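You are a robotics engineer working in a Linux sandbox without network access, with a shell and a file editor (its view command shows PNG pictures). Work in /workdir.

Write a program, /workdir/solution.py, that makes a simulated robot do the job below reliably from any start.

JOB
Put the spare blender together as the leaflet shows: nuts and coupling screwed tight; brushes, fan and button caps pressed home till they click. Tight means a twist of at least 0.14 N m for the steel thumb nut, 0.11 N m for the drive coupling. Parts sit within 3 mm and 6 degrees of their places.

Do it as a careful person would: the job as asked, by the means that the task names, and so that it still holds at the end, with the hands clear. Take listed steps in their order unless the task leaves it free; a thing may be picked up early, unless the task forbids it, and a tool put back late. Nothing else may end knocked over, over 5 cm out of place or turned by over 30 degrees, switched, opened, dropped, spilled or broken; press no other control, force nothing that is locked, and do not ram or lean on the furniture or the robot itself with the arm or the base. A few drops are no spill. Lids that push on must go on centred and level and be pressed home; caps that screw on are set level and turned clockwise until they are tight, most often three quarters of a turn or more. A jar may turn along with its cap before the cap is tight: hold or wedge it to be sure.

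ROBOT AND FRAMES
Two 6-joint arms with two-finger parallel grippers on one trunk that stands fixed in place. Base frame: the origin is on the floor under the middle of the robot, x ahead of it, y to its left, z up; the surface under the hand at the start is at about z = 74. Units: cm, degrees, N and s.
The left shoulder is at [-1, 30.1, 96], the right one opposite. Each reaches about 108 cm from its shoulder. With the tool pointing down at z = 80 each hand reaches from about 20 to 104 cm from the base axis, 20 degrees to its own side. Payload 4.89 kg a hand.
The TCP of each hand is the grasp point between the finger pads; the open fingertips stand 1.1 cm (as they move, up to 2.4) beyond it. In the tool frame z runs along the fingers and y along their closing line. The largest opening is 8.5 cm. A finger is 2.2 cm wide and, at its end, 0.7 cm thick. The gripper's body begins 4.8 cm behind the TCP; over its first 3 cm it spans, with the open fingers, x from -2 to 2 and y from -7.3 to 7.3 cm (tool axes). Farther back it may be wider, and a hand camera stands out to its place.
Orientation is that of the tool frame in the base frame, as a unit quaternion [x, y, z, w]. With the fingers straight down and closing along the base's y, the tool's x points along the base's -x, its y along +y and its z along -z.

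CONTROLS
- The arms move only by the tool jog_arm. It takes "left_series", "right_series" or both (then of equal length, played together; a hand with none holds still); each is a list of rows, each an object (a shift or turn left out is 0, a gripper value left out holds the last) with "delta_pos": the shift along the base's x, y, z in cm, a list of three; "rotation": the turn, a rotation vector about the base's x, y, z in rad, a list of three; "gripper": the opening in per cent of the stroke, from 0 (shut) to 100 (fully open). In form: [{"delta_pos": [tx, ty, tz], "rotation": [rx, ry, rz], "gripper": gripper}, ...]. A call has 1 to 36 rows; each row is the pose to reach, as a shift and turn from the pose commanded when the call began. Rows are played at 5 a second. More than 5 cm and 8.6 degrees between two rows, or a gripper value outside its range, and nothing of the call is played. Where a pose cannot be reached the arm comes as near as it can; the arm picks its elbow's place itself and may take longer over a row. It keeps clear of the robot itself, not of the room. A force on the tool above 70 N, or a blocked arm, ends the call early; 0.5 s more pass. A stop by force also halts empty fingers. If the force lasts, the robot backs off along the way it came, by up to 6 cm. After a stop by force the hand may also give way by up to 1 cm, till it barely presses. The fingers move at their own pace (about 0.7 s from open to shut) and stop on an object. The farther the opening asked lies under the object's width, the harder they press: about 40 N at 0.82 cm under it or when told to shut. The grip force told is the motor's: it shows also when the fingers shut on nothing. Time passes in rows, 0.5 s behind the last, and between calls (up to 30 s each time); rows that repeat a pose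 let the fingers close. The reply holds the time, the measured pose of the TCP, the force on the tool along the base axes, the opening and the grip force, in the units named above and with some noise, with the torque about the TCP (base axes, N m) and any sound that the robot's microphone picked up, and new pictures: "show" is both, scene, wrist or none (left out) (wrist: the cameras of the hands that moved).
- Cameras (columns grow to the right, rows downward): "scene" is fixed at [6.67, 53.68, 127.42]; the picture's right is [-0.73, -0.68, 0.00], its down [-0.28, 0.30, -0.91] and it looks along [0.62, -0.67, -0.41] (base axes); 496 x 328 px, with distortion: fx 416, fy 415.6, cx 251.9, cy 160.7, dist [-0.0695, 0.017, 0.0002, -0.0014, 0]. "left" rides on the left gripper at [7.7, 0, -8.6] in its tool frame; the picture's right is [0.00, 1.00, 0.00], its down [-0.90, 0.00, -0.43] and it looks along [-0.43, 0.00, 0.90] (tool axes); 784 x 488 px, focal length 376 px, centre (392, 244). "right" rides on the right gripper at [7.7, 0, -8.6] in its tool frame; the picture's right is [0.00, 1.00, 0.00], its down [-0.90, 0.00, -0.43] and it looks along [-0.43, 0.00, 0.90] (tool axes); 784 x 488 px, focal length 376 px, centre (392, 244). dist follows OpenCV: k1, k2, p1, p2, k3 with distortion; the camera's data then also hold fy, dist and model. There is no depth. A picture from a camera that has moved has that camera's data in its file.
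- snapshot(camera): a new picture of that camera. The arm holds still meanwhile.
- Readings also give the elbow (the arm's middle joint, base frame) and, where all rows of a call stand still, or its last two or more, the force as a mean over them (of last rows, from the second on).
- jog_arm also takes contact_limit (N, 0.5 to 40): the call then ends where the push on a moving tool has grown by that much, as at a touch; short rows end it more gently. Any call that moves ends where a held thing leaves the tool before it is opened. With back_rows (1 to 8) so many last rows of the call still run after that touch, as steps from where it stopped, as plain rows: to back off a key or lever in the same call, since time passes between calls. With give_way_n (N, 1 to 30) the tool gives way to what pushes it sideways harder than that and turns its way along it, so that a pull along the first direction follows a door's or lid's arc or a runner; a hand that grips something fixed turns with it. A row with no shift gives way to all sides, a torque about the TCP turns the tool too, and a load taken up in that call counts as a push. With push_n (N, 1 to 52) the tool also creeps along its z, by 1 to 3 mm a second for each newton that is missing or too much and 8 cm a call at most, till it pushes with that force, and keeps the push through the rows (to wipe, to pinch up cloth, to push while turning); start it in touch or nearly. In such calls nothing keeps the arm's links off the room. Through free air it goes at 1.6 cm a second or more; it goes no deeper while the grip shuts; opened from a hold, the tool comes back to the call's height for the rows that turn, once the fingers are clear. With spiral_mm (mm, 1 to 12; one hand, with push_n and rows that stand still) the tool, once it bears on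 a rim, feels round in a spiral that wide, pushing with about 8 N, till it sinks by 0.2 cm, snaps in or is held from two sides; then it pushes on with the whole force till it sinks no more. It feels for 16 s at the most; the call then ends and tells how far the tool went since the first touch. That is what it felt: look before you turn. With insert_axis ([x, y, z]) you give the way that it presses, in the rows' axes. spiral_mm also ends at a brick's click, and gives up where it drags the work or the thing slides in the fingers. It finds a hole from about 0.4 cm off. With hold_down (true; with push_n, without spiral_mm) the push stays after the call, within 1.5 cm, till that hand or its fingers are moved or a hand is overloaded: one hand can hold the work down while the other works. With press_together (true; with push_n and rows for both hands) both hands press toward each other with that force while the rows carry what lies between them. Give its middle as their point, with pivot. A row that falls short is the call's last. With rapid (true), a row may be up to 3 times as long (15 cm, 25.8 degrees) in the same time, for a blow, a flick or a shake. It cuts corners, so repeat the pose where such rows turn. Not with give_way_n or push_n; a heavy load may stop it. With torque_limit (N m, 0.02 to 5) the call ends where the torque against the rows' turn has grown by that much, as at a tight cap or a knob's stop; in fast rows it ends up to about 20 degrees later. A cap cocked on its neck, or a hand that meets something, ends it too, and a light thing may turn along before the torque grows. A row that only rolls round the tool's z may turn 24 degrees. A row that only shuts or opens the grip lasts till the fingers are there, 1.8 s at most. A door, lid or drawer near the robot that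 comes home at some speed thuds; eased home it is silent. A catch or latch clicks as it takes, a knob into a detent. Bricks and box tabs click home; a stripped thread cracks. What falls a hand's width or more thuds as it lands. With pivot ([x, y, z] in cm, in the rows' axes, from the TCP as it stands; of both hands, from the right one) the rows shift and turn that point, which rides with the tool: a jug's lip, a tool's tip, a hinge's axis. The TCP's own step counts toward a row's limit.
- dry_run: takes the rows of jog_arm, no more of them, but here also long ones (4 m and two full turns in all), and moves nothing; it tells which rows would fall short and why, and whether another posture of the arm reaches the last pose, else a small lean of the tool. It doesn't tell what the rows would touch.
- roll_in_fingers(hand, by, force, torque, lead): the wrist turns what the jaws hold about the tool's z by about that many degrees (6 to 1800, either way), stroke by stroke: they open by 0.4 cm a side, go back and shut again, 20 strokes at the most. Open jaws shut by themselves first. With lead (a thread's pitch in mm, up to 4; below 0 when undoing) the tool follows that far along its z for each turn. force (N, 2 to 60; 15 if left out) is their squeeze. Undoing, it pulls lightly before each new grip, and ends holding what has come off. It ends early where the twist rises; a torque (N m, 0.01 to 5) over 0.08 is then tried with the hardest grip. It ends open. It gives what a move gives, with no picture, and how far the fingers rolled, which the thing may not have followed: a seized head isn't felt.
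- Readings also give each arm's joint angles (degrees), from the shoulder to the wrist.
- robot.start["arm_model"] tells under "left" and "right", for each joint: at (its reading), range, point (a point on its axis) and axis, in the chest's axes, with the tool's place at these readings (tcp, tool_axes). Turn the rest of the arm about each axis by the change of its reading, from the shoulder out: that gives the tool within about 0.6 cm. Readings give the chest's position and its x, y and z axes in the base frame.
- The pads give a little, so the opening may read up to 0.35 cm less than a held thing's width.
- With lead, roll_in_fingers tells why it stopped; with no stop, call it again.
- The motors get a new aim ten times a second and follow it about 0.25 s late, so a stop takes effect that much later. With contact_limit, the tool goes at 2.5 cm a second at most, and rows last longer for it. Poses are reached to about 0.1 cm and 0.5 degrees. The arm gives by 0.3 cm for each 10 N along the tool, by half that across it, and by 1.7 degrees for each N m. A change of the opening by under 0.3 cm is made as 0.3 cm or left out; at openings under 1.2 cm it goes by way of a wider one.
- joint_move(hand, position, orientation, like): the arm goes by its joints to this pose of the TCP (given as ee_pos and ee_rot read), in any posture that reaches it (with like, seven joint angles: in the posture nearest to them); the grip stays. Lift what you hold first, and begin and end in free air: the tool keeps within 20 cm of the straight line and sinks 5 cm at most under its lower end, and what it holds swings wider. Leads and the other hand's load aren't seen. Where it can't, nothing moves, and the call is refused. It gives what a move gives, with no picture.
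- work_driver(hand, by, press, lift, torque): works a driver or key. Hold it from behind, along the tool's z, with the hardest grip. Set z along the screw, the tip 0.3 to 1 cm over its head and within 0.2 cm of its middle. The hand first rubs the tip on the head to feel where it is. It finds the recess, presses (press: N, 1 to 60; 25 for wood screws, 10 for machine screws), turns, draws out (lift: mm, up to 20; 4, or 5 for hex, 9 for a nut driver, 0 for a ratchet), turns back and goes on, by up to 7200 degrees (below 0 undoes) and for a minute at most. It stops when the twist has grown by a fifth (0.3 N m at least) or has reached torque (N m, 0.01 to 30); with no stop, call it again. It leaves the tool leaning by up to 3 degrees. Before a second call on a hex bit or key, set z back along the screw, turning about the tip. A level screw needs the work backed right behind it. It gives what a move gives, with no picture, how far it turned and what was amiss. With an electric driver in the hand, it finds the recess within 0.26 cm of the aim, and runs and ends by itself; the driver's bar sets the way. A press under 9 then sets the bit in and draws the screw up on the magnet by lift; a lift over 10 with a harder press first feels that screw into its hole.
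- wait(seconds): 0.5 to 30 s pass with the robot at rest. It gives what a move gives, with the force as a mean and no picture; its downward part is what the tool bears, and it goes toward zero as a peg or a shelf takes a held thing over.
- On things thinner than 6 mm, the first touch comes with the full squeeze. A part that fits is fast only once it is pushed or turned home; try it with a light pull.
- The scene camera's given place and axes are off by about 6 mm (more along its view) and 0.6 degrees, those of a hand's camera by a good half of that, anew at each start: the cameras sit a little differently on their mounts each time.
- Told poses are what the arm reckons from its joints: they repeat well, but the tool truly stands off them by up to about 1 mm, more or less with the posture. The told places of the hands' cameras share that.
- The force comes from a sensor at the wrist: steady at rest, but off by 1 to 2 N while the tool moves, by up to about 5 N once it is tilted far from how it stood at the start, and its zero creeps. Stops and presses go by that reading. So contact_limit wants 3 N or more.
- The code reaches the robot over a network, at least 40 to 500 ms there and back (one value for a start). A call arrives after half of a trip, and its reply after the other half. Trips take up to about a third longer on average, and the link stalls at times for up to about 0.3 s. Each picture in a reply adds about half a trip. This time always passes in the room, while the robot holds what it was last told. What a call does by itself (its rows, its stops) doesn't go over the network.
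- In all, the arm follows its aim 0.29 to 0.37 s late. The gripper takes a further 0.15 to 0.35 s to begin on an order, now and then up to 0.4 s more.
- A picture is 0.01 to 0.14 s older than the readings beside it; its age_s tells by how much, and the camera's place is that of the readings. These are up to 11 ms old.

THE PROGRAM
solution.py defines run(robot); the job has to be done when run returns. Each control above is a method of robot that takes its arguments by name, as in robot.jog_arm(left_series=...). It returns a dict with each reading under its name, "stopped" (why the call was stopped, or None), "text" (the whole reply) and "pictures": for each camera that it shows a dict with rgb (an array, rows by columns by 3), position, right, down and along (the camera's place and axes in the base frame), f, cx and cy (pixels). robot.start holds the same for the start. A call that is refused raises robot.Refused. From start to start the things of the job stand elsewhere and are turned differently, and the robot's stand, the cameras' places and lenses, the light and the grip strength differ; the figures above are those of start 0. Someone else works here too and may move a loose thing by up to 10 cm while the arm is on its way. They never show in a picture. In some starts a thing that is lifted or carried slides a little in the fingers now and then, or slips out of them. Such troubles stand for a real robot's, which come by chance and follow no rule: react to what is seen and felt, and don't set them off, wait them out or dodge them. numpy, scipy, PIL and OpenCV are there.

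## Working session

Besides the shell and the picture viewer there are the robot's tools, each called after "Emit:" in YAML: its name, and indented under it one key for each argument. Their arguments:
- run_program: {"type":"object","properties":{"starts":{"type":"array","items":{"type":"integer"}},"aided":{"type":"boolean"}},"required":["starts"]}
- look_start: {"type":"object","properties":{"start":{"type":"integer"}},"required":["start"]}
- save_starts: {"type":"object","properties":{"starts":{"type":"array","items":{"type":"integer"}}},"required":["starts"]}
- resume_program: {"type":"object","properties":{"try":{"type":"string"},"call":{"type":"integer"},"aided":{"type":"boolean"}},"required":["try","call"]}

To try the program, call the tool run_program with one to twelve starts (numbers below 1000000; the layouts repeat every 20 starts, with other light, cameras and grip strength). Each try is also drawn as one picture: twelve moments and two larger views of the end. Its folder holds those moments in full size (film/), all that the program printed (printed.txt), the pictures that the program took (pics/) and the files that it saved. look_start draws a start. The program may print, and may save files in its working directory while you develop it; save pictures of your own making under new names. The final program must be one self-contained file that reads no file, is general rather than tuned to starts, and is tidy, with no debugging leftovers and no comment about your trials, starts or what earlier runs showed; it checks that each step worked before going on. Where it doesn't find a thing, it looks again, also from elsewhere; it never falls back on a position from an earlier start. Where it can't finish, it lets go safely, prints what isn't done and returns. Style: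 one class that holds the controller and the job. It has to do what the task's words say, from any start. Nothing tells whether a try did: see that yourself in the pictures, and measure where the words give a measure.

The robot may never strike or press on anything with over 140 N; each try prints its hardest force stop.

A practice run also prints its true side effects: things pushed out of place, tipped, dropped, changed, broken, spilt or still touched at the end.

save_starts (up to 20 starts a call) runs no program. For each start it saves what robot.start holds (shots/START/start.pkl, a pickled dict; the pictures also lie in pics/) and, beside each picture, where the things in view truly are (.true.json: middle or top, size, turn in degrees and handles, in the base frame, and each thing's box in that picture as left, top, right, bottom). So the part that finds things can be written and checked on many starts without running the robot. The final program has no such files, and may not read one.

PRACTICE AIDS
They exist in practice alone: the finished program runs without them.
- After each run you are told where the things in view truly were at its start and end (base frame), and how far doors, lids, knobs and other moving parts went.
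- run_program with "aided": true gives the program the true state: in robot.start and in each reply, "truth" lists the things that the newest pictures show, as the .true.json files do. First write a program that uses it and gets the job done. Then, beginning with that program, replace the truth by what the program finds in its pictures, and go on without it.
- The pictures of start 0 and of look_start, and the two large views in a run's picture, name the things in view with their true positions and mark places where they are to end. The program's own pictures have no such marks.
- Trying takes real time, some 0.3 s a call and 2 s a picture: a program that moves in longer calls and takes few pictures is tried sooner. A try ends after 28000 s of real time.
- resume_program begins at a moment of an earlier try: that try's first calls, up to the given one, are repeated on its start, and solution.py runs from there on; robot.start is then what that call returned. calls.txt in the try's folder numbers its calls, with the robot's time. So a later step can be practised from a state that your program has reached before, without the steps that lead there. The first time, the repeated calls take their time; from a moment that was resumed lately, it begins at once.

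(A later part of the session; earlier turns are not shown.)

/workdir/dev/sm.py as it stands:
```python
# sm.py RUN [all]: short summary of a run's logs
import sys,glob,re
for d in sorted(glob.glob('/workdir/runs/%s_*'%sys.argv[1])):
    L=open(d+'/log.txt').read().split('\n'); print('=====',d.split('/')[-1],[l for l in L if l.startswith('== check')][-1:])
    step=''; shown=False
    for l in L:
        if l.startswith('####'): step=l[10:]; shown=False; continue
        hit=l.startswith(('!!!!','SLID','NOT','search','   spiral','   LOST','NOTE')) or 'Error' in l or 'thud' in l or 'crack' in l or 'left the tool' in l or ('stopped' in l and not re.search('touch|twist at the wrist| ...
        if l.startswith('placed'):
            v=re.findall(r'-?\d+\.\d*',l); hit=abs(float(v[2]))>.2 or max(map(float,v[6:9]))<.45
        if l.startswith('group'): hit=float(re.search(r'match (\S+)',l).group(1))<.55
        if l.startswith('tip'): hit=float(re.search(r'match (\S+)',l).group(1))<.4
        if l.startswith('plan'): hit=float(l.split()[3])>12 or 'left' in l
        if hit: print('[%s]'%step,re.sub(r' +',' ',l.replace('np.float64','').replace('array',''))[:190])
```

Emit:
run_program:
  starts: [25,26,27,28,29,30,31,32]
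  aided: true

```text
start 25: the program ran to its end; ended at 1982 s after 866 calls; force stops 0; side effects: none; picture: runs/021_start25/film.png
truly, at the start (base frame, cm): rubber mount middle [44.3, 1.9, 74.7], turned 134.0 degrees; rubber mount middle [47.9, -11.8, 74.7], turned -134.0 degrees; rubber mount middle [44.1, -16.5, 74.7], turned 91.0 degrees; rubber mount middle [43.9, 9.8, 74.7], turned 38.0 degrees; blender motor middle [74.1, -37.0, 79.2], turned -49.0 degrees; circuit board middle [74.6, -22.6, 77.0], turned -117.0 degrees; capacitor middle [54.2, 12.6, 75.6], turned -25.0 degrees; blender housing middle [77.7, 8.9, 78.6], turned -105.0 degrees; blender deck middle [71.9, -52.1, 75.1], turned -93.0 degrees; shaft seal middle [51.6, -1.1, 74.4], turned -40.0 degrees; carbon brush middle [56.1, -34.9, 74.7], turned -86.0 degrees; carbon brush middle [57.0, 5.3, 74.7], turned -10.0 degrees; cooling fan middle [64.9, -8.8, 74.7], turned -88.0 degrees; steel thumb nut middle [53.8, -57.7, 75.0], turned 105.0 degrees; steel thumb nut middle [47.6, -34.7, 75.0], turned -80.0 degrees; drive coupling middle [63.6, -32.9, 75.0], turned -75.0 degrees
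truly, at the end (base frame, cm): blender housing middle [58.9, -22.0, 80.2], turned -92.0 degrees; blender deck middle [59.0, -21.9, 85.9], turned -92.0 degrees; shaft seal middle [61.1, -22.0, 85.8], turned 17.0 degrees; steel thumb nut middle [56.5, -16.4, 86.4], turned 87.0 degrees; steel thumb nut middle [56.1, -27.4, 86.4], turned -120.0 degrees; drive coupling middle [61.1, -22.0, 87.3], turned -123.0 degrees; green button cap middle [53.4, -16.9, 86.1], turned -17.0 degrees; blue button cap middle [53.3, -20.1, 86.1], turned 56.0 degrees; yellow button cap middle [53.2, -23.3, 86.1], turned -34.0 degrees; red button cap middle [53.1, -26.5, 86.1], turned 53.0 degrees; oak stave middle [52.1, 35.7, 78.2], turned -90.0 degrees; oak stave middle [56.9, 40.2, 78.2], turned -90.0 degrees; oak stave middle [52.1, 31.2, 78.2], turned -90.0 degrees; oak stave middle [56.9, 35.7, 78.2], turned -90.0 degrees; oak stave middle [56.9, 31.2, 78.2], turned -90.0 degrees; oak stave middle [52.1, 26.7, 78.2], turned -90.0 degrees
The blender is put together.

start 26: the program ran to its end; ended at 531 s after 308 calls; force stops 0; side effects: none; picture: runs/021_start26/film.png
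truly, at the start (base frame, cm): rubber mount middle [64.4, 4.9, 74.7], turned 100.0 degrees; rubber mount middle [37.0, 3.0, 74.7], turned 119.0 degrees; rubber mount middle [41.6, -18.9, 74.7], turned 73.0 degrees; rubber mount middle [65.1, 1.2, 74.7], turned 23.0 degrees; blender motor middle [69.9, -36.5, 79.2], turned -65.0 degrees; circuit board middle [74.7, -11.6, 77.0], turned -86.0 degrees; capacitor middle [56.0, 6.2, 75.6], turned -39.0 degrees; blender housing middle [81.6, 10.2, 78.6], turned 107.0 degrees; blender deck middle [71.6, -51.6, 75.1], turned -89.0 degrees; shaft seal middle [59.0, 13.5, 74.4], turned -73.0 degrees; carbon brush middle [52.0, -9.7, 74.7], turned 63.0 degrees; carbon brush middle [68.4, -8.9, 74.7], turned 114.0 degrees; cooling fan middle [76.5, -21.2, 74.7], turned -92.0 degrees; steel thumb nut middle [63.5, -5.9, 75.0], turned -18.0 degrees; steel thumb nut middle [73.2, -27.8, 75.0], turned -46.0 degrees; drive coupling middle [57.5, -53.3, 75.0], turned -140.0 degrees
truly, at the end (base frame, cm): rubber mount middle [63.9, -19.2, 76.3], turned 72.0 degrees; rubber mount middle [58.4, -19.3, 76.3], turned 27.0 degrees; rubber mount middle [58.5, -24.7, 76.3], turned 118.0 degrees; rubber mount middle [63.9, -24.7, 76.3], turned -50.0 degrees; blender motor middle [61.9, -6.8, 81.1], turned -155.0 degrees; circuit board middle [74.7, -11.6, 77.0], turned -86.0 degrees; capacitor middle [56.0, 6.2, 75.6], turned -39.0 degrees; blender housing middle [81.6, 10.2, 78.6], turned 107.0 degrees; blender deck middle [71.6, -51.6, 75.1], turned -89.0 degrees; shaft seal middle [59.0, 13.5, 74.4], turned -73.0 degrees; carbon brush middle [58.9, -8.2, 80.4], turned -179.0 degrees; carbon brush middle [68.4, -8.9, 74.7], turned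 114.0 degrees; cooling fan middle [76.5, -21.2, 74.7], turned -92.0 degrees; steel thumb nut middle [63.1, -6.1, 75.0], turned -17.0 degrees; steel thumb nut middle [73.2, -27.8, 75.0], turned -46.0 degrees; drive coupling middle [57.5, -53.3, 75.0], turned -140.0 degrees
Not finished: the brush could not be put in. Still to be put in: brush, brush, fan, capacitor, board, housing, deck, nut, nut, seal, coupling, green, blue, yellow, red.
While withdrawing: the right hand fell short.

start 27: the program ran to its end; ended at 1859 s after 810 calls; force stops 0; side effects: none; picture: runs/021_start27/film.png
truly, at the start (base frame, cm): rubber mount middle [70.9, 5.1, 74.7], turned 152.0 degrees; rubber mount middle [58.7, 23.9, 74.7], turned -178.0 degrees; rubber mount middle [44.4, 7.4, 74.7], turned -26.0 degrees; rubber mount middle [69.9, -1.2, 74.7], turned 58.0 degrees; blender motor middle [79.5, -22.2, 79.1], turned -161.0 degrees; circuit board middle [80.3, -5.0, 77.0], turned -78.0 degrees; capacitor middle [62.9, 11.3, 75.6], turned 30.0 degrees; blender housing middle [76.1, 15.0, 78.6], turned -91.0 degrees; blender deck middle [76.9, -48.7, 75.1], turned -89.0 degrees; shaft seal middle [51.7, -6.8, 74.4], turned -152.0 degrees; carbon brush middle [58.4, 2.5, 74.7], turned 25.0 degrees; carbon brush middle [74.5, -6.6, 74.7], turned 52.0 degrees; cooling fan middle [47.9, -22.8, 74.7], turned 159.0 degrees; steel thumb nut middle [48.3, -32.7, 75.0], turned 60.0 degrees; steel thumb nut middle [59.0, -39.4, 75.0], turned 12.0 degrees; drive coupling middle [58.0, -53.3, 75.0], turned 49.0 degrees
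truly, at the end (base frame, cm): blender motor middle [66.1, -16.9, 82.1], turned -90.0 degrees; circuit board middle [57.8, -15.3, 78.5], turned -90.0 degrees; blender housing middle [64.0, -16.9, 80.2], turned -90.0 degrees; blender deck middle [64.1, -16.9, 85.9], turned -90.0 degrees; shaft seal middle [66.2, -16.9, 85.8], turned 168.0 degrees; steel thumb nut middle [61.3, -22.4, 86.4], turned 100.0 degrees; steel thumb nut middle [61.3, -11.4, 86.4], turned -46.0 degrees; drive coupling middle [66.1, -16.9, 87.3], turned 97.0 degrees; green button cap middle [58.2, -12.1, 86.1], turned 122.0 degrees; blue button cap middle [58.2, -15.3, 86.1], turned 74.0 degrees; yellow button cap middle [58.3, -18.5, 86.1], turned -36.0 degrees; red button cap middle [58.3, -21.7, 86.1], turned -10.0 degrees; oak stave middle [57.1, 45.3, 78.2], turned -90.0 degrees; oak stave middle [57.1, 40.8, 78.2], turned -90.0 degrees; oak stave middle [57.1, 36.3, 78.2], turned -90.0 degrees; oak stave middle [61.9, 45.3, 78.2], turned -90.0 degrees
The blender is put together.

start 28: the program ran to its end; ended at 2121 s after 837 calls; force stops 0; side effects: none; picture: runs/021_start28/film.png
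truly, at the start (base frame, cm): rubber mount middle [57.3, -13.1, 74.7], turned -143.0 degrees; rubber mount middle [82.4, -17.5, 74.7], turned 33.0 degrees; rubber mount middle [52.5, -6.7, 74.7], turned 133.0 degrees; rubber mount middle [80.3, -28.5, 74.7], turned 120.0 degrees; blender motor middle [66.6, -37.8, 79.1], turned -23.0 degrees; circuit board middle [84.2, -10.0, 77.0], turned -98.0 degrees; capacitor middle [78.1, -3.0, 75.6], turned -107.0 degrees; blender housing middle [84.8, 9.4, 78.6], turned 113.0 degrees; blender deck middle [82.5, -51.0, 75.1], turned -90.0 degrees; shaft seal middle [66.1, 13.4, 74.4], turned 70.0 degrees; carbon brush middle [57.3, -29.7, 74.7], turned 165.0 degrees; carbon brush middle [63.7, -11.8, 74.7], turned -122.0 degrees; cooling fan middle [86.7, -26.0, 74.7], turned -16.0 degrees; steel thumb nut middle [68.7, -56.2, 75.0], turned -6.0 degrees; steel thumb nut middle [58.7, -47.4, 75.0], turned -113.0 degrees; drive coupling middle [49.9, -21.4, 75.0], turned 72.0 degrees
truly, at the end (base frame, cm): rubber mount middle [73.9, -24.7, 76.3], turned -37.0 degrees; circuit board middle [62.8, -20.4, 78.5], turned -90.0 degrees; capacitor middle [63.2, -26.5, 77.2], turned -156.0 degrees; blender housing middle [68.9, -22.0, 80.2], turned 90.0 degrees; blender deck middle [68.9, -22.1, 85.9], turned -90.0 degrees; shaft seal middle [71.2, -22.0, 85.8], turned -73.0 degrees; cooling fan middle [71.2, -22.0, 83.3], turned 116.0 degrees; steel thumb nut middle [66.4, -16.5, 86.4], turned -26.0 degrees; steel thumb nut middle [66.3, -27.5, 86.4], turned -116.0 degrees; drive coupling middle [71.2, -22.0, 87.3], turned 132.0 degrees; green button cap middle [63.2, -17.2, 86.1], turned 6.0 degrees; blue button cap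 middle [63.1, -20.4, 86.1], turned -86.0 degrees; yellow button cap middle [63.1, -23.6, 86.1], turned 138.0 degrees; red button cap middle [63.1, -26.8, 86.1], turned 65.0 degrees; oak stave middle [62.1, 35.8, 78.2], turned -90.0 degrees; oak stave middle [62.1, 31.3, 78.2], turned -90.0 degrees
The blender is put together.

start 29: the program ran to its end; ended at 1872 s after 871 calls; force stops 0; side effects: none; picture: runs/021_start29/film.png
truly, at the start (base frame, cm): rubber mount middle [58.2, -25.3, 74.7], turned 138.0 degrees; rubber mount middle [78.2, -15.0, 74.7], turned 4.0 degrees; rubber mount middle [52.7, 0.7, 74.7], turned 60.0 degrees; rubber mount middle [59.1, 2.5, 74.7], turned -126.0 degrees; blender motor middle [89.1, -41.6, 79.1], turned -86.0 degrees; circuit board middle [90.8, -11.5, 77.0], turned -95.0 degrees; capacitor middle [57.3, -29.5, 75.6], turned 169.0 degrees; blender housing middle [81.6, 4.7, 78.6], turned -108.0 degrees; blender deck middle [88.4, -57.7, 75.1], turned -90.0 degrees; shaft seal middle [86.0, -22.6, 74.4], turned 100.0 degrees; carbon brush middle [85.5, -15.5, 74.7], turned 151.0 degrees; carbon brush middle [82.8, -9.9, 74.7], turned 26.0 degrees; cooling fan middle [53.6, -18.9, 74.7], turned -73.0 degrees; steel thumb nut middle [81.5, -40.6, 75.0], turned -57.0 degrees; steel thumb nut middle [63.8, -38.4, 75.0], turned -174.0 degrees; drive coupling middle [68.7, -38.4, 75.0], turned 64.0 degrees
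truly, at the end (base frame, cm): rubber mount middle [78.9, -24.2, 76.3], turned 25.0 degrees; circuit board middle [67.8, -25.4, 78.5], turned -90.0 degrees; blender housing middle [74.0, -27.0, 80.2], turned -90.0 degrees; blender deck middle [74.1, -27.0, 85.9], turned -90.0 degrees; shaft seal middle [76.2, -26.9, 85.8], turned -91.0 degrees; carbon brush middle [76.3, -30.3, 80.7], turned -166.0 degrees; carbon brush middle [76.1, -23.6, 80.8], turned 168.0 degrees; steel thumb nut middle [71.4, -32.5, 86.4], turned 156.0 degrees; steel thumb nut middle [71.4, -21.5, 86.4], turned 152.0 degrees; drive coupling middle [76.2, -27.0, 87.3], turned -103.0 degrees; green button cap middle [68.2, -22.2, 86.1], turned -179.0 degrees; blue button cap middle [68.3, -25.4, 86.1], turned -62.0 degrees; yellow button cap middle [68.3, -28.6, 86.1], turned -13.0 degrees; red button cap middle [68.3, -31.8, 86.1], turned -19.0 degrees; oak stave middle [67.1, 35.2, 78.2], turned -90.0 degrees; oak stave middle [67.1, 30.7, 78.2], turned -90.0 degrees
The blender is put together.

start 30: the program ran to its end; ended at 2121 s after 823 calls; force stops 0; side effects: none; picture: runs/021_start30/film.png
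truly, at the start (base frame, cm): rubber mount middle [53.5, -5.1, 74.7], turned 26.0 degrees; rubber mount middle [70.9, 0.0, 74.7], turned 125.0 degrees; rubber mount middle [53.2, 16.9, 74.7], turned -155.0 degrees; rubber mount middle [51.1, 10.4, 74.7], turned -179.0 degrees; blender motor middle [78.8, -32.1, 79.1], turned 145.0 degrees; circuit board middle [78.5, -16.7, 77.0], turned -83.0 degrees; capacitor middle [42.6, 0.2, 75.6], turned 91.0 degrees; blender housing middle [72.3, 16.2, 78.6], turned -91.0 degrees; blender deck middle [83.3, -47.8, 75.1], turned -94.0 degrees; shaft seal middle [60.1, 9.8, 74.4], turned 149.0 degrees; carbon brush middle [80.5, -7.4, 74.7], turned -141.0 degrees; carbon brush middle [51.1, -16.6, 74.7], turned -71.0 degrees; cooling fan middle [68.1, -32.6, 74.7], turned -159.0 degrees; steel thumb nut middle [41.0, -44.2, 75.0], turned -84.0 degrees; steel thumb nut middle [66.2, -42.3, 75.0], turned 83.0 degrees; drive coupling middle [54.7, -35.2, 75.0], turned 176.0 degrees
truly, at the end (base frame, cm): circuit board middle [57.7, -15.4, 78.5], turned -90.0 degrees; blender housing middle [63.9, -16.9, 80.2], turned -90.0 degrees; blender deck middle [63.9, -16.9, 85.9], turned -90.0 degrees; shaft seal middle [66.0, -17.0, 85.8], turned 153.0 degrees; carbon brush middle [66.1, -20.3, 80.8], turned -160.0 degrees; steel thumb nut middle [61.3, -22.5, 86.4], turned -21.0 degrees; steel thumb nut middle [61.2, -11.5, 86.4], turned 78.0 degrees; drive coupling middle [66.0, -17.0, 87.3], turned -97.0 degrees; green button cap middle [58.1, -12.1, 86.1], turned -169.0 degrees; blue button cap middle [58.1, -15.3, 86.1], turned 57.0 degrees; yellow button cap middle [58.1, -18.5, 86.1], turned -168.0 degrees; red button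 cap middle [58.1, -21.7, 86.1], turned -18.0 degrees; oak stave middle [57.1, 45.3, 78.2], turned -90.0 degrees; oak stave middle [57.1, 40.8, 78.2], turned -90.0 degrees; oak stave middle [57.1, 36.3, 78.2], turned -90.0 degrees; oak stave middle [61.9, 45.3, 78.2], turned -90.0 degrees
The blender is put together.

start 31: the program ran to its end; ended at 1747 s after 747 calls; force stops 0; side effects: none; picture: runs/021_start31/film.png
truly, at the start (base frame, cm): rubber mount middle [41.9, -1.5, 74.7], turned 113.0 degrees; rubber mount middle [68.6, -0.8, 74.7], turned 92.0 degrees; rubber mount middle [43.7, 6.1, 74.7], turned -1.0 degrees; rubber mount middle [52.4, 18.1, 74.7], turned 149.0 degrees; blender motor middle [70.1, -36.7, 79.1], turned -100.0 degrees; circuit board middle [73.9, -14.4, 77.0], turned -83.0 degrees; capacitor middle [67.5, -6.2, 75.6], turned -73.0 degrees; blender housing middle [78.2, 10.8, 78.6], turned -2.0 degrees; blender deck middle [72.5, -51.0, 75.1], turned -90.0 degrees; shaft seal middle [57.9, 7.6, 74.4], turned -126.0 degrees; carbon brush middle [37.1, -7.9, 74.7], turned -51.0 degrees; carbon brush middle [53.0, -11.0, 74.7], turned -117.0 degrees; cooling fan middle [72.5, -27.2, 74.7], turned -78.0 degrees; steel thumb nut middle [47.0, -10.6, 75.0], turned 35.0 degrees; steel thumb nut middle [44.7, -17.7, 75.0], turned -152.0 degrees; drive coupling middle [46.4, -28.2, 75.0], turned -27.0 degrees
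truly, at the end (base frame, cm): blender housing middle [59.0, -22.0, 80.2], turned -90.0 degrees; blender deck middle [59.0, -22.0, 85.9], turned -90.0 degrees; shaft seal middle [61.2, -22.0, 85.8], turned -166.0 degrees; steel thumb nut middle [56.4, -27.5, 86.4], turned -42.0 degrees; steel thumb nut middle [56.4, -16.5, 86.4], turned -148.0 degrees; drive coupling middle [61.2, -22.0, 87.3], turned -14.0 degrees; green button cap middle [53.2, -17.2, 86.1], turned -98.0 degrees; blue button cap middle [53.2, -20.4, 86.1], turned 54.0 degrees; yellow button cap middle [53.2, -23.6, 86.1], turned 64.0 degrees; red button cap middle [53.2, -26.8, 86.1], turned 122.0 degrees; oak stave middle [52.1, 40.3, 78.2], turned -90.0 degrees; oak stave middle [52.1, 35.8, 78.2], turned -90.0 degrees; oak stave middle [56.9, 40.3, 78.2], turned -90.0 degrees; oak stave middle [52.1, 31.3, 78.2], turned -90.0 degrees; oak stave middle [56.9, 35.8, 78.2], turned -90.0 degrees; oak stave middle [56.9, 31.3, 78.2], turned -90.0 degrees
The blender is put together.

start 32: the program ran to its end; ended at 2351 s after 930 calls; force stops 0; side effects: none; picture: runs/021_start32/film.png
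truly, at the start (base frame, cm): rubber mount middle [55.9, 20.2, 74.7], turned 73.0 degrees; rubber mount middle [48.1, -15.0, 74.7], turned 38.0 degrees; rubber mount middle [74.9, -7.7, 74.7], turned 105.0 degrees; rubber mount middle [76.6, -2.3, 74.7], turned -155.0 degrees; blender motor middle [78.3, -31.2, 79.2], turned 118.0 degrees; circuit board middle [79.0, -9.4, 77.0], turned -88.0 degrees; capacitor middle [53.5, -2.7, 75.6], turned 131.0 degrees; blender housing middle [76.4, 10.0, 78.6], turned -102.0 degrees; blender deck middle [77.5, -46.0, 75.1], turned -90.0 degrees; shaft seal middle [50.0, 21.8, 74.4], turned 138.0 degrees; carbon brush middle [58.0, 12.5, 74.7], turned -16.0 degrees; carbon brush middle [63.1, 16.1, 74.7], turned -7.0 degrees; cooling fan middle [80.0, -18.8, 74.7], turned -88.0 degrees; steel thumb nut middle [40.3, -31.1, 75.0], turned 102.0 degrees; steel thumb nut middle [62.6, -51.6, 75.0], turned -27.0 degrees; drive coupling middle [56.5, -29.3, 75.0], turned -25.0 degrees
truly, at the end (base frame, cm): circuit board middle [57.9, -15.3, 78.5], turned -90.0 degrees; blender housing middle [64.1, -17.0, 80.2], turned -90.0 degrees; blender deck middle [64.2, -16.9, 85.9], turned -90.0 degrees; shaft seal middle [66.2, -17.0, 85.8], turned 150.0 degrees; cooling fan middle [66.2, -16.9, 83.3], turned -77.0 degrees; steel thumb nut middle [61.4, -22.4, 86.4], turned 119.0 degrees; steel thumb nut middle [61.5, -11.4, 86.4], turned -43.0 degrees; drive coupling middle [66.2, -16.9, 87.3], turned 35.0 degrees; green button cap middle [58.4, -12.1, 86.1], turned 42.0 degrees; blue button cap middle [58.4, -15.3, 86.1], turned 64.0 degrees; yellow button cap middle [58.3, -18.5, 86.1], turned 179.0 degrees; red button cap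 middle [58.3, -21.7, 86.1], turned -122.0 degrees; oak stave middle [57.1, 40.8, 78.2], turned -90.0 degrees; oak stave middle [57.1, 36.3, 78.2], turned -90.0 degrees; oak stave middle [57.1, 31.8, 78.2], turned -90.0 degrees; oak stave middle [61.9, 40.8, 78.2], turned -90.0 degrees
The blender is put together.
```

```bash
cd /workdir; python3 dev/sm.py 021
```

```text
===== 021_start25 ['== checkpoint 852 t 1958.2 cpu 93']
[2 mount]  spiral #116 p [-0.18 -0.06 -0.8 ] F [-2.6 0. 0.9] T [0.01, 0.07, 0.0] w 1.48 g 17.1
[4 motor] SLID [ 0.04 -0.06 0.01] [ 0.74 -0.09 0.26] #167 t 285
[5 brush] plan brush right 19.74 relay [58.71 -7.88 75.24] tool z [ 0.7 -0.1 -0.71] x [ 0.07 -0.7 0.71] #183 t 308
[5 brush]  spiral #228 p [ 0.02 -0.01 0.75] F [ 1. 0.7 -1.7] T [-0.11, 0.04, -0.01] w 1.4 g 42.1
[6 brush] plan brush right 41.45 relay [ 54.19 -35.75 74.68] tool z [ 0.02 0.26 -0.97] x [-0.97 -0. -0.26] #238 t 406
[6 brush] plan brush right 41.46 relay [ 54.19 -35.75 74.68] tool z [-0.02 0.26 -0.97] x [-0.97 0. -0.26] #242 t 419
[6 brush] plan brush right 19.42 relay [58.7 -3.05 75.13] tool z [-0.71 0. -0.71] x [-0.47 0.52 -0.71] #263 t 457
[7 fan]  spiral #338 p [-0.1 -0.06 0.38] F [ 4.9 -0.6 4. ] T [-0.03, -0.01, -0.01] w 5.32 g 43.9
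[8 capacitor] SLID [ 0. 0.01 -0.18] [-0.04 0.03 0. ] #372 t 661
[8 capacitor] placed capacitor [-0.02 0.03 -0.25] [ 0.11 1.72 -0. ] match [0.78 0.78 0.74] 90 paint 0.70
[9 board] NOT HOME
[9 board] NOT HOME
[9 board] SLID [0. 0.01 0.31] [-0.07 -0. -0. ] #424 t 741
[9 board] NOT HOME
[9 board] !!!! the board does not go home #433 t 756
[9 board]  spiral #464 p [0.09 0.03 0.16] F [ 2.7 12.5 8.7] T [0.24, -0.01, 0.47] w 0.25 g 38.4
[11 deck]  spiral #527 p [-0.26 0.18 -0.04] F [ 0.8 -0.7 0.1] T [0.05, 0.06, -0.05] w 0.53 g 42.9
[13 nut] SLID [-0. 0.01 0.24] [ 0.01 0.01 -0. ] #615 t 1268
[16 green]  spiral #747 p [-0.06 -0.07 -0.01] F [1.1 0.4 0.2] T [-0.05, 0.15, -0.04] w 2.07 g 39.5
[19 red] plan red right 18.74 relay [ 43.02 -22.75 74. ] tool z [ 0.05 -0.5 -0.87] x [-0.79 0.35 -0.5 ] #813 t 1883
[19 red] plan red right 12.66 direct [ 53.02 -26.47 85.55] tool z [ 0. 0. -1.] x [-0.65 0.76 -0. ] #832 t 1924
===== 021_start26 ['== checkpoint 274 t 469.5 cpu 46']
[5 brush] plan brush right 22.24 relay [58.51 -3.09 75.23] tool z [ 0.31 0.64 -0.71] x [ 0.48 -0.52 0.71] #190 t 308
[5 brush] SLID [ 0.25 0.01 -0.24] [-0. 0.01 0.01] #213 t 352
[5 brush]  spiral #245 p [-0.11 -0.24 0.28] F [0.1 0.5 0.8] T [0.06, -0.04, 0.02] w 1.36 g 40.0
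[5 brush] NOT HOME
[5 brush] group [-0. -0. 0.03] [ 0.03 0.16 -179.36] match 0.45 668
[5 brush]  spiral #264 p [-0.25 0.67 1.46] F [2. 0.7 4.4] T [-0.06, -0.11, 0.02] w 1.36 g 40.2
[5 brush] NOT HOME
[5 brush] group [-0.01 -0.04 -0.02] [ -0.02 0.22 -178.52] match 0.50 657
[5 brush]  spiral #278 p [-0.12 0.58 1.39] F [-1. 0.1 -1.2] T [0.08, -0.12, 0.03] w 1.36 g 39.0
[5 brush] NOT HOME
[5 brush] !!!! the brush does not go home #286 t 496
[5 brush] group [0.15 0.01 0.03] [-0.04 0.01 1.14] match 0.41 96
[5 brush] !!!! the right hand fell short #289 t 502
[5 brush] SLID [0. 0. 0.48] [-0. 0.01 0. ] #291 t 504
[5 brush] group [-0.02 -0.05 0.05] [-0.02 0.04 0.09] match 0.45 94
[5 brush] !!!! the right hand fell short #292 t 506
[5 brush] !!!! the right hand fell short #293 t 508
[5 brush] group [-0.24 -0.13 -0.03] [-0. 0.05 1.32] match 0.43 96
[5 brush] !!!! the right hand fell short #296 t 511
[5 brush] !!!! the right hand fell short #297 t 513
[5 brush] group [ 0.04 -0.01 0.06] [0.06 0.09 0.4 ] match 0.39 97
[5 brush] !!!! the right hand fell short #300 t 517
[5 brush] !!!! the right hand fell short #301 t 518
[5 brush] group [ 0.1 0.04 -0.03] [0.07 0.1 0.29] match 0.36 97
===== 021_start27 ['== checkpoint 791 t 1829.0 cpu 92']
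[2 mount]  spiral #114 p [ 0.08 0.02 -0.75] F [-0.2 -0.1 1.1] T [0.05, -0.05, 0.01] w 1.48 g 18.8
[3 mount] SLID [ 0. -0. 0.15] [-0. 0. 0.] #143 t 244
[5 brush] plan brush right 19.33 relay [63.53 2.03 75.21] tool z [ 0.63 0.33 -0.71] x [ 0.48 -0.52 0.71] #191 t 316
[5 brush] SLID [-0.21 0. 0.22] [-0. -0.02 0. ] #204 t 350
[5 brush] SLID [ 0. -0. 0.15] [0. 0.01 0. ] #227 t 391
[6 brush] plan brush right 40.63 relay [ 80.73 -16.8 74.68] tool z [ 0. 0. -1.] x [-0.71 0.71 0. ] #246 t 418
[6 brush] plan brush right 22.55 relay [63.63 -2.89 75.06] tool z [ 0.35 -0.35 -0.87] x [ 0.49 -0.1 0.87] #260 t 449
[7 fan]  spiral #352 p [ 0.01 -0.04 0.25] F [-0.1 -0.3 0.2] T [0.03, -0.02, 0.0] w 5.36 g 38.7
[8 capacitor] SLID [-0. -0. 0.16] [ 0. -0.04 0. ] #373 t 647
[8 capacitor] placed capacitor [ 0.02 -0.01 -0.27] [-0.31 0.71 0. ] match [0.8 0.8 0.73] 91 paint 0.70
[9 board]  spiral #408 p [ 0.02 -0.05 0.13] F [-0.2 -0.2 0.7] T [0.01, 0.0, 0.02] w 0.22 g 42.0
[11 deck]  spiral #484 p [0.05 0.02 2.33] F [0.5 1.1 5.9] T [0.05, -0.29, 0.03] w 0.5 g 47.7
[11 deck] NOT HOME
[15 coupling] plan coupling right 12.06 relay [ 50.49 -28.75 74. ] tool z [-0.07 -0.7 -0.71] x [-0.57 0.42 -0.71] #606 t 1384
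[15 coupling] placed coupling [-0.01 -0.04 0.2 ] [-1. 1.06 0. ] match [0.43 0.43 0.43] 163 paint 0.77
[17 blue] SLID [-0. 0. -0.17] [0. 0.02 0. ] #714 t 1685
[17 blue]  spiral #724 p [ 0.1 -0.17 0.16] F [-0.4 0. 2. ] T [-0.01, -0.05, 0.0] w 2.05 g 44.8
[19 red] plan red right 19.22 relay [ 45.02 -16.75 74. ] tool z [ 0.03 -0.26 -0.97] x [-0.94 0.2 -0.26] #761 t 1764
[19 red] plan red right 13.62 direct [ 58.17 -21.69 85.56] tool z [ 0. 0. -1.] x [-0.68 0.74 0. ] #780 t 1807
===== 021_start28 ['== checkpoint 822 t 2093.2 cpu 108']
[1 mount]  LOST #72 p [ 57.28 -13.08 76.68] F [-0.3 0.2 0.7] T [-0.03, -0.05, -0.01] w 1.12 g 0.1
[1 mount] !!!! the mount is not in the fingers #72 t 146
[1 mount] !!!! the mount is not where it was #75 t 156
[1 mount] search mount False None [((0.77), ([55.37, -6.05, 74.64]), (1.0)), ((0.77), ([55.34, -6.04, 74.62]), (1.0))]
[4 motor] SLID [-0.01 -0.02 0.24] [-0.7 -0.31 -0.16] #181 t 360
[5 brush] plan brush right 22.38 relay [68.55 -7.88 75.21] tool z [-0.26 -0.42 -0.87] x [ 0.49 -0.1 0.87] #192 t 379
[6 brush] plan brush right 40.88 relay [ 52.38 -30.55 74.68] tool z [-0. -0. -1.] x [-0.71 0.71 -0. ] #240 t 489
[6 brush] plan brush right 21.71 relay [68.65 -7.94 75.23] tool z [-0.35 -0.35 -0.87] x [ 0.49 -0.1 0.87] #254 t 520
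[7 fan]  spiral #340 p [-0.04 -0.01 0.29] F [-0.2 0.4 2.3] T [-0.06, 0.0, 0.03] w 5.36 g 43.2
[8 capacitor] placed capacitor [ 0.03 0.02 -0.29] [ 0.53 1.62 -0. ] match [0.83 0.83 0.64] 89 paint 0.73
[15 coupling] tip [0.01 0.04 0.06] match 0.31 51
[15 coupling]  spiral #677 p [0.01 0.06 0.61] F [-2.8 0. 10.4] T [-0.06, -0.15, -0.03] w 2.99 g 40.3
[15 coupling] placed coupling [0.1 0.03 0.03] [ 0.57 0.92 -0. ] match [0.4 0.4 0.4] 157 paint 0.72
[19 red] plan red right 13.12 direct [ 63. -26.84 85.43] tool z [ 0. 0. -1.] x [-0.67 0.74 -0. ] #806 t 2061
===== 021_start29 ['== checkpoint 853 t 1845.2 cpu 93']
[3 mount]  spiral #147 p [-0.1 0. 0.62] F [1.2 0.4 0.6] T [-0.06, 0.06, -0.01] w 1.48 g 23.7
[5 brush] plan brush right 20.29 relay [73.69 -8.04 75.22] tool z [ 0.63 0.32 -0.71] x [-0.22 0.67 0.71] #184 t 300
[5 brush] SLID [ 0.18 0. -0.2 ] [-0. 0.01 -0. ] #203 t 335
[6 brush] plan brush right 42.12 relay [ 94.73 -26.8 74.68] tool z [-0. -0. -1.] x [-0.71 -0.71 -0. ] #245 t 404
[6 brush] plan brush right 21.69 relay [ 73.66 -12.89 75.21] tool z [ 0.35 -0.35 -0.87] x [ 0.49 -0.11 0.87] #270 t 444
[6 brush] SLID [-0.14 -0.01 0.09] [ 0.02 -0.01 0.01] #288 t 478
[15 coupling] tip [-0.05 0.17 0. ] match 0.33 52
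[15 coupling] placed coupling [-0.06 0.04 0.13] [ 0.41 0.49 -0. ] match [0.41 0.41 0.41] 157 paint 0.67
[18 yellow]  spiral #811 p [ 0.14 -0.07 -0. ] F [-0.8 0.8 1.4] T [-0.17, 0.03, 0.02] w 2.09 g 38.4
[19 red] plan red right 19.71 relay [ 50.02 -31.75 74. ] tool z [ 0.05 -0.5 -0.87] x [-0.79 0.35 -0.5 ] #821 t 1788
[19 red] plan red right 13.50 direct [ 68.19 -31.73 85.47] tool z [ 0. 0. -1.] x [-0.67 0.74 0. ] #834 t 1815
===== 021_start30 ['== checkpoint 809 t 2088.2 cpu 101']
[1 mount]  spiral #96 p [-0.03 -0.13 -0.89] F [2.3 0.5 1.7] T [0.01, 0.09, -0.01] w 1.59 g 18.3
[5 brush] plan brush right 19.44 relay [63.7 -2.87 75.22] tool z [ 0.23 -0.67 -0.71] x [-0.69 0.15 -0.71] #180 t 353
[5 brush] SLID [-0.11 0.02 0.12] [-0.05 0.01 0.02] #197 t 390
[6 brush] plan brush right 40.49 relay [80.73 -6.8 74.68] tool z [ 0. -0. -1.] x [-0.71 -0.71 0. ] #238 t 470
[6 brush] plan brush right 20.36 relay [63.7 -2.89 75.28] tool z [ 0.5 -0.5 -0.71] x [-0.69 0.15 -0.71] #254 t 506
[7 fan]  spiral #332 p [-0.03 -0.09 0.31] F [0.9 0.4 1.8] T [-0.03, 0.11, 0.0] w 5.21 g 31.1
[8 capacitor] placed capacitor [-0.04 0.01 -0.24] [ 0.16 1.67 -0. ] match [0.77 0.77 0.67] 89 paint 0.68
[9 board]  spiral #396 p [ 0.04 -0.13 0.12] F [0.5 0.7 1.6] T [-0.11, 0.1, -0.02] w 0.19 g 37.1
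[10 housing] SLID [-0.01 0. 0.17] [-0.01 -0.33 -0.14] #417 t 830
[14 seal]  spiral #597 p [-0.38 -0.29 1.36] F [17.1 -0.3 6.9] T [-0.15, -0.13, -0.01] w 2.43 g 25.1
[17 blue] plan blue right 12.13 relay [ 63.02 -31.75 74. ] tool z [ 0.05 -0.5 -0.87] x [-0.85 -0.18 -0.5 ] #698 t 1857
[19 red] plan red right 18.64 relay [ 47.02 -24.75 74. ] tool z [ 0.05 -0.5 -0.87] x [-0.7 0.51 -0.5 ] #777 t 2012
[19 red] plan red right 12.99 direct [ 58.04 -21.75 85.54] tool z [ 0. -0. -1.] x [-0.67 0.74 0. ] #793 t 2057
[19 red]  spiral #813 p [ 0.21 0. -0.04] F [ 1.1 -0.1 2.2] T [-0.2, 0.17, 0.02] w 2.05 g 39.0
===== 021_start31 ['== checkpoint 732 t 1723.4 cpu 93']
[5 brush] plan brush right 19.17 relay [58.58 -7.8 75.23] tool z [ 0.44 -0.55 -0.71] x [ 0.08 -0.7 0.71] #168 t 279
[5 brush] SLID [-0.37 0. 0.36] [ 0. -0. 0.01] #179 t 310
[6 brush] plan brush right 21.69 relay [58.57 -3.02 75.11] tool z [-0.31 -0.63 -0.71] x [-0.47 0.53 -0.71] #207 t 360
[7 fan] SLID [ 0. 0. -0.17] [0.01 0. 0. ] #272 t 478
[7 fan]  spiral #276 p [ 0.08 -0.2 0.54] F [ 0.1 -0.8 0.5] T [0.13, 0.02, 0.02] w 5.36 g 42.0
[7 fan] placed fan [ 0.05 -0.02 -0.03] [-0.67 0.44 0. ] match [0.44 0.43 0.43] 163 paint 0.63
[8 capacitor] SLID [-0. -0.01 0.15] [ 0. -0.01 0. ] #298 t 527
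[14 seal]  spiral #491 p [0.38 0.05 1.35] F [-13.7 -0.4 8.6] T [-0.08, 0.31, 0.0] w 2.55 g 47.9
[15 coupling] tip [-0.21 -0.19 0.04] match 0.17 52
[15 coupling] placed coupling [ 0.06 -0.09 0.17] [ 0.9 0.39 -0. ] match [0.31 0.4 0.4 ] 157 paint 0.63
[17 blue]  spiral #655 p [ 0.05 -0.14 0.15] F [-0.5 0.3 -0.1] T [-0.14, -0.07, 0.02] w 2.08 g 44.4
[18 yellow]  spiral #689 p [0.18 0.09 0.17] F [-0.6 0. -0.2] T [-0.07, -0.05, 0.01] w 2.03 g 44.1
[19 red] plan red right 21.08 relay [ 43.02 -22.25 74. ] tool z [ 0.05 -0.5 -0.87] x [-0.85 0.18 -0.5 ] #699 t 1660
[19 red] plan red right 13.93 direct [ 53.08 -26.8 85.43] tool z [ 0. 0. -1.] x [-0.67 0.74 -0. ] #721 t 1701
===== 021_start32 ['== checkpoint 914 t 2318.9 cpu 106']
[0 mount]  spiral #63 p [-0.06 -0.02 -0.81] F [ 0.6 -1. 1.8] T [0.13, 0.06, 0.02] w 1.49 g 19.4
[1 mount] SLID [0. 0. 0.16] [-0. -0.01 0. ] #86 t 181
[4 motor] SLID [-0.15 0.04 -0.09] [ 0.66 -0.2 0.35] #186 t 367
[5 brush] plan brush right 19.39 relay [63.75 -2.84 75.23] tool z [ 0.67 -0.22 -0.71] x [-0.69 0.15 -0.71] #198 t 389
[6 brush] plan brush right 19.47 relay [63.78 -2.86 75.29] tool z [ 0.7 -0.07 -0.71] x [-0.69 0.15 -0.71] #256 t 512
[7 fan]  spiral #318 p [-0.01 -0.04 0.36] F [-0.7 -1.1 1.4] T [0.16, -0.08, 0.03] w 5.28 g 49.7
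[8 capacitor] placed capacitor [-0.03 0. -0.25] [0.31 1.56 0. ] match [0.8 0.81 0.7 ] 86 paint 0.72
[13 nut] plan nut right 12.02 relay [ 61.03 -37.75 74. ] tool z [ 0.05 -0.5 -0.87] x [-0.58 0.64 -0.5 ] #515 t 1209
[14 seal]  spiral #591 p [-0.08 0.04 0.93] F [1.7 1.9 6.9] T [0.15, 0.07, 0.0] w 2.57 g 35.6
[15 coupling] placed coupling [-0.04 -0.03 0.03] [ 1.02 0.76 -0. ] match [0.41 0.42 0.38] 158 paint 0.77
[17 blue]  spiral #682 p [ 0.07 -0.15 0.09] F [-0.1 -0.4 1.1] T [0.07, 0.05, 0.0] w 2.08 g 45.3
[18 yellow] plan yellow right 12.03 relay [ 61.02 -37.75 74. ] tool z [ 0.05 -0.5 -0.87] x [-0.58 0.64 -0.5 ] #691 t 1870
[18 yellow] SLID [-0. -0.01 -0.17] [ 0.01 0.01 -0. ] #717 t 1934
[18 yellow]  spiral #727 p [ 0.1 -0.08 0.2 ] F [-0.3 -0.9 2. ] T [0.03, 0.06, -0.01] w 2.08 g 46.9
[19 red] plan red right 18.82 relay [ 48.02 -17.75 74. ] tool z [ 0.13 0.22 -0.97] x [-0.88 0.39 -0.26] #737 t 1975
[19 red] plan red right 13.55 direct [ 58.25 -21.65 85.54] tool z [ 0. -0. -1.] x [-0.67 0.75 -0. ] #762 t 2031
[19 red] NOT HOME
[19 red] SLID [-0. -0.01 -0.2 ] [0.01 0. 0. ] #801 t 2102
[19 red] NOT HOME
[19 red] NOT HOME
[19 red] !!!! the red does not go home #829 t 2153
[19 red] plan red right 13.53 direct [ 58.36 -21.69 85.46] tool z [ 0. 0. -1.] x [-0.67 0.75 -0. ] #833 t 2164
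[19 red] NOT HOME
[19 red] SLID [ 0. -0.01 0.8 ] [-0. 0.03 -0. ] #870 t 2231
[19 red] NOT HOME
[19 red] NOT HOME
[19 red] !!!! the red does not go home #893 t 2276
[19 red] plan red right 13.43 direct [ 58.33 -21.69 85.52] tool z [ 0. -0. -1.] x [-0.67 0.75 -0. ] #897 t 2286
```

View /workdir/runs/021_start26/film.png

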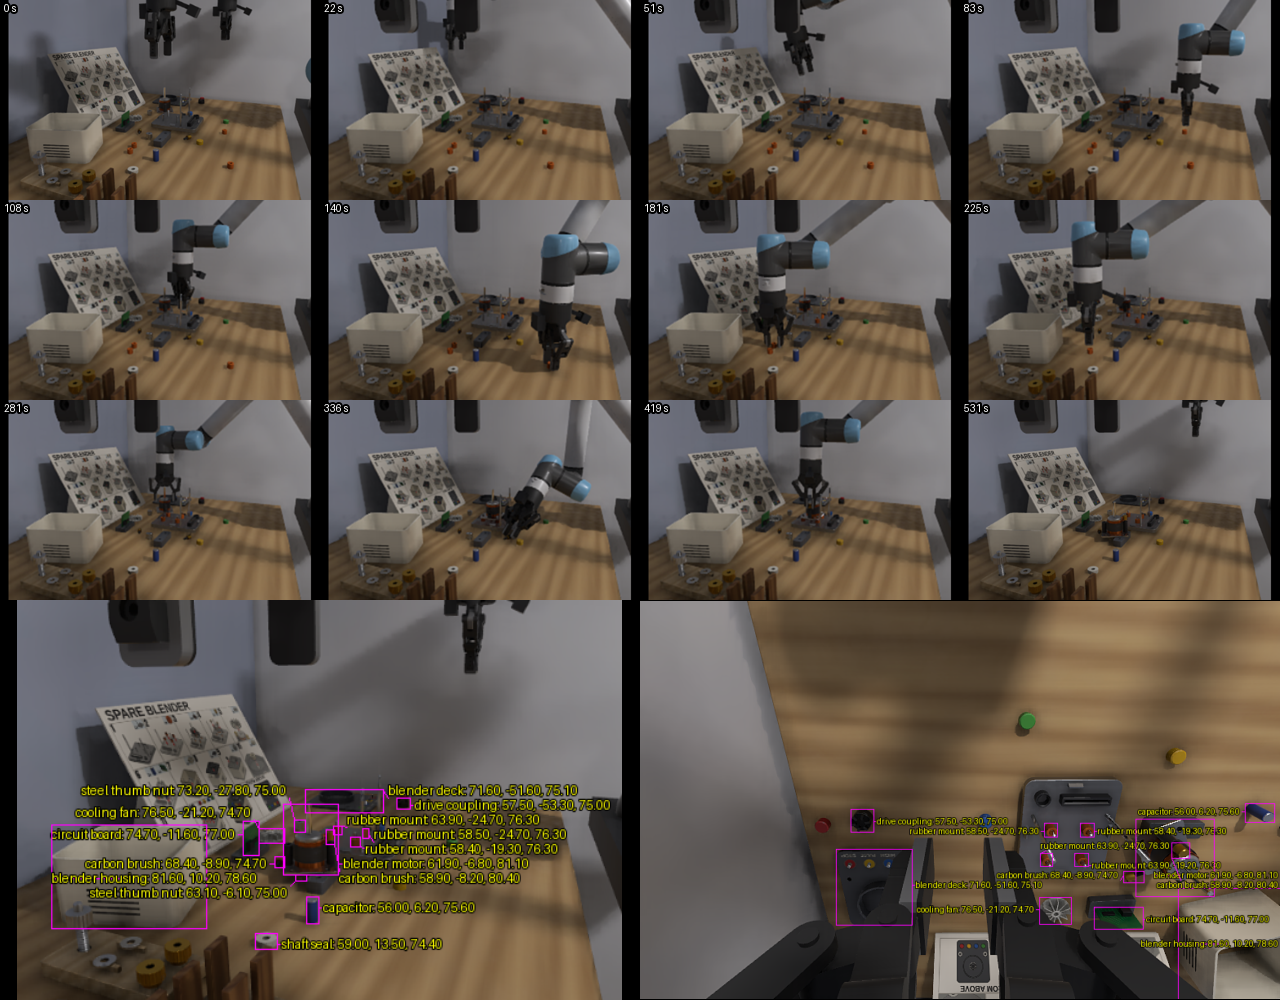

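```bash
cd /workdir; awk '/step 5 brush/,0' runs/021_start26/log.txt | cut -c1-200 | sed -n 1,75p
```

```text
#### step 5 brush
plan brush right 22.24 relay [58.51 -3.09 75.23] tool z [ 0.31  0.64 -0.71] x [ 0.48 -0.52  0.71] #190 t 308
seen brush [52.43 -8.38 74.79] [-0.02 -0.06  0.11] [ 0.   -0.   -4.12] match 0.65 paint 0.59 spread [0.99 0.24 0.75]
seen brush [52.62 -8.39 74.69] [ 0.18 -0.07  0.01] [-0.02  0.01 -0.45] match 0.61 paint 0.45 spread [0.11 0.11 0.11]
   grip #209 p [ 0.03  0.02 -0.  ] F [ 2.3 -0.7 -0.6] T [0.11, 0.23, 0.2] w 1.41 g 46.7
held False brush [-0.05 -0.04  0.03] [-0.  0. -0.] match [0.64] 25
held True brush [-0.01  0.   -0.01] [-0.   -0.01 -0.  ] match [0.67 0.49 0.39 0.04] 25
   lifted #211 p [0.01 0.04 2.53] F [ 2.2 -0.5 -1.2] T [0.13, 0.2, 0.17] w 1.41 g 46.2
held True brush [ 0.24  0.01 -0.24] [-0.01  0.    0.01] match [0.65 0.65 0.65 0.57] 23
SLID [ 0.25  0.01 -0.24] [-0.    0.01  0.01] #213 t 352
group [ 0.12 -0.11 -0.02] [-0.01 -0.01 -0.17] match 0.84 77
host block [-0.   -0.   -0.   -0.03  0.02 -0.01] match 0.84 78 spread [0.13 0.21 0.4 ]
   down #221 p [0.03 0.01 0.09] F [-2.2  1.6  3.7] T [-0.14, -0.11, 0.03] w 1.41 g 46.3
plan brush right 10.51 direct [ 61.16 -18.7   79.27] tool z [-0. -0. -1.] x [-0.31  0.95  0.  ] #223 t 366
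seen brush [58.84 -3.21 74.43] [ 0.19 -0.    0.07] [ 0. -0.  0.] match 0.70 paint 0.70 spread [0.35 0.48 1.26]
seen brush [58.84 -3.21 74.45] [ 0.19 -0.01  0.09] [-0.   -0.01  0.  ] match 0.76 paint 0.69 spread [0.15 0.08 0.32]
   grip #236 p [-0.01  0.01  0.01] F [-0.8 -0.2  0.5] T [0.05, -0.09, 0.02] w 1.41 g 39.3
held False brush [-0.   -0.02  0.  ] [ 0.   -0.01  0.  ] match [0.45] 24
held True brush [-0. -0.  0.] [ 0.   -0.01  0.  ] match [ 0.46  0.46 -0.05 -0.11] 24
   lifted #238 p [-0.03  0.01  2.48] F [-0.8 -0.2 -0.3] T [0.03, -0.09, 0.01] w 1.41 g 39.6
held True brush [-0.    0.01  0.01] [-0.03 -0.01 -0.01] match [ 0.49  0.48  0.02 -0.01] 39
group [-0.01  0.06 -0.01] [  -0.15   -0.08 -179.61] match 0.68 676
host motor [-0.03  0.09  0.03  0.19 -0.12  0.22] match 0.66 262 spread [0.12 0.2  0.33]
== checkpoint 240 t 396.5 cpu 46
   #243 jog_arm stopped in row 6: touch
   down #243 p [0.01 0.03 1.24] F [-0.9 -0.7  0.9] T [0.08, -0.06, 0.02] w 1.41 g 39.1
   #244 jog_arm stopped in row 4: touch
   down #244 p [ 0.02 -0.    1.19] F [-0.6 -0.4 -0.2] T [0.06, -0.06, -0.01] w 1.41 g 38.7
   #245 jog_arm the right tool went since the first touch: [-0.13, -0.24, -0.59] | stopped in row 3: it sank and bears again, or is held from two sides
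   spiral #245 p [-0.11 -0.24  0.28] F [0.1 0.5 0.8] T [0.06, -0.04, 0.02] w 1.36 g 40.0
   push 8 #246 p [-0.1  -0.23  0.27] F [-1.2 -0.4  6.6] T [0.0, 0.06, 0.0] w 1.36 g 39.9
   push 16 #247 p [-0.07 -0.22  0.26] F [-2.8 -0.4 15.6] T [-0.06, 0.11, -0.01] w 1.36 g 39.6
   push 26 #248 p [-0.06 -0.23 -0.2 ] F [-4.  -1.4 19.8] T [0.0, 0.06, 0.02] w 1.36 g 40.1
   push 36 #249 p [-0.03 -0.21 -0.35] F [-7.6 -1.9 35.4] T [-0.22, 0.22, -0.02] w 1.36 g 40.0
   push 46 #250 p [-0.03 -0.21 -0.36] F [-8.6  1.  46.3] T [-0.33, 0.3, -0.01] w 1.36 g 40.5
   push 52 #251 p [-0.02 -0.2  -0.37] F [-10.    0.6  53.4] T [-0.47, 0.38, -0.04] w 1.36 g 40.7
NOT HOME
held True brush [-0.    0.    0.03] [ 0.  0. -0.] match [ 0.02 -0.08  0.04  0.03] 38
group [-0.   -0.    0.03] [   0.03    0.16 -179.36] match 0.45 668
host motor [-0.05 -0.25  0.02  0.04  0.03  0.92] match 0.11 243 spread [0.24 0.31 0.46]
== checkpoint 255 t 428.7 cpu 46
   #263 jog_arm stopped in row 4: touch
   down #263 p [-0.03  0.01  1.98] F [ 0.   2.6 -0.2] T [0.22, -0.05, 0.03] w 1.36 g 39.4
   #264 jog_arm the right tool went since the first touch: [-0.22, 0.67, -0.54]
   spiral #264 p [-0.25  0.67  1.46] F [2.  0.7 4.4] T [-0.06, -0.11, 0.02] w 1.36 g 40.2
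   push 8 #265 p [-0.25  0.67  1.46] F [1.9 0.7 2.5] T [-0.02, -0.17, 0.03] w 1.36 g 39.6
   push 16 #266 p [-0.2   0.76  1.32] F [0.6 5.  9.2] T [-0.04, -0.01, 0.02] w 1.36 g 40.2
   push 26 #267 p [-0.15  0.96  1.06] F [-0.2 10.7 18.1] T [-0.02, 0.07, 0.02] w 1.41 g 40.8
   push 36 #268 p [-0.19  1.04  0.94] F [-2.8 11.4 31. ] T [-0.08, 0.13, -0.06] w 1.41 g 40.5
   push 46 #269 p [-0.16  1.05  0.91] F [-4.9 12.8 40.1] T [-0.08, 0.24, -0.08] w 1.41 g 40.2
   push 52 #270 p [-0.19  1.12  0.74] F [-4.9 15.8 44.3] T [-0.15, 0.29, -0.18] w 1.36 g 39.9
NOT HOME
held True brush [-0.    0.   -0.07] [-0.  0. -0.] match [-0.02  0.02 -0.05  0.04] 38
group [-0.01 -0.04 -0.02] [  -0.02    0.22 -178.52] match 0.50 657
host motor [-0.09  0.03 -0.01 -0.04 -0.13 -0.1 ] match 0.10 245 spread [0.23 0.34 0.43]
== checkpoint 274 t 469.5 cpu 46
   #277 jog_arm stopped in row 4: touch
   down #277 p [0.04 0.03 1.85] F [-0.3  0.2 -1. ] T [0.13, -0.06, 0.02] w 1.36 g 39.4
   #278 jog_arm the right tool went since the first touch: [-0.13, 0.58, -0.48] | stopped in row 3: it sank and bears again, or is held from two sides
   spiral #278 p [-0.12  0.58  1.39] F [-1.   0.1 -1.2] T [0.08, -0.12, 0.03] w 1.36 g 39.0
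   push 8 #279 p [-0.1   0.65  1.3 ] F [-0.4  1.9  3.1] T [-0.06, -0.04, 0.03] w 1.36 g 38.9
   push 16 #280 p [-0.06  0.83  1.07] F [-0.7  7.8 10.1] T [0.01, 0.06, 0.04] w 1.36 g 38.7
   push 26 #281 p [-0.03  1.02  0.82] F [-0.4 12.1 20.6] T [-0.04, 0.3, -0.02] w 1.36 g 39.4
   push 36 #282 p [0.   1.03 0.8 ] F [-1.8 11.7 32.1] T [-0.01, 0.36, -0.07] w 1.36 g 39.3
   push 46 #283 p [0.   1.03 0.79] F [-4.3 11.1 41.3] T [-0.08, 0.35, -0.1] w 1.41 g 39.0
   push 52 #284 p [0.   1.04 0.79] F [-3.2 11.8 47.1] T [-0.15, 0.38, -0.11] w 1.41 g 39.9
NOT HOME
!!!! the brush does not go home #286 t 496
held True brush [-0.    0.   -0.07] [-0.  0. -0.] match [ 0.03  0.08  0.1  -0.06] 38
group [0.15 0.01 0.03] [-0.04  0.01  1.14] match 0.41 96
host block [ 0.06 -0.    0.01  0.01  0.02 -1.1 ] match 0.39 94 spread [0.21 0.26 0.39]
!!!! the right hand fell short #289 t 502
held True brush [-0.    0.    0.49] [-0. -0.  0.] match [-0.02  0.14  0.14  0.14] 37
SLID [0.   0.   0.48] [-0.    0.01  0.  ] #291 t 504
group [-0.02 -0.05  0.05] [-0.02  0.04  0.09] match 0.45 94
```

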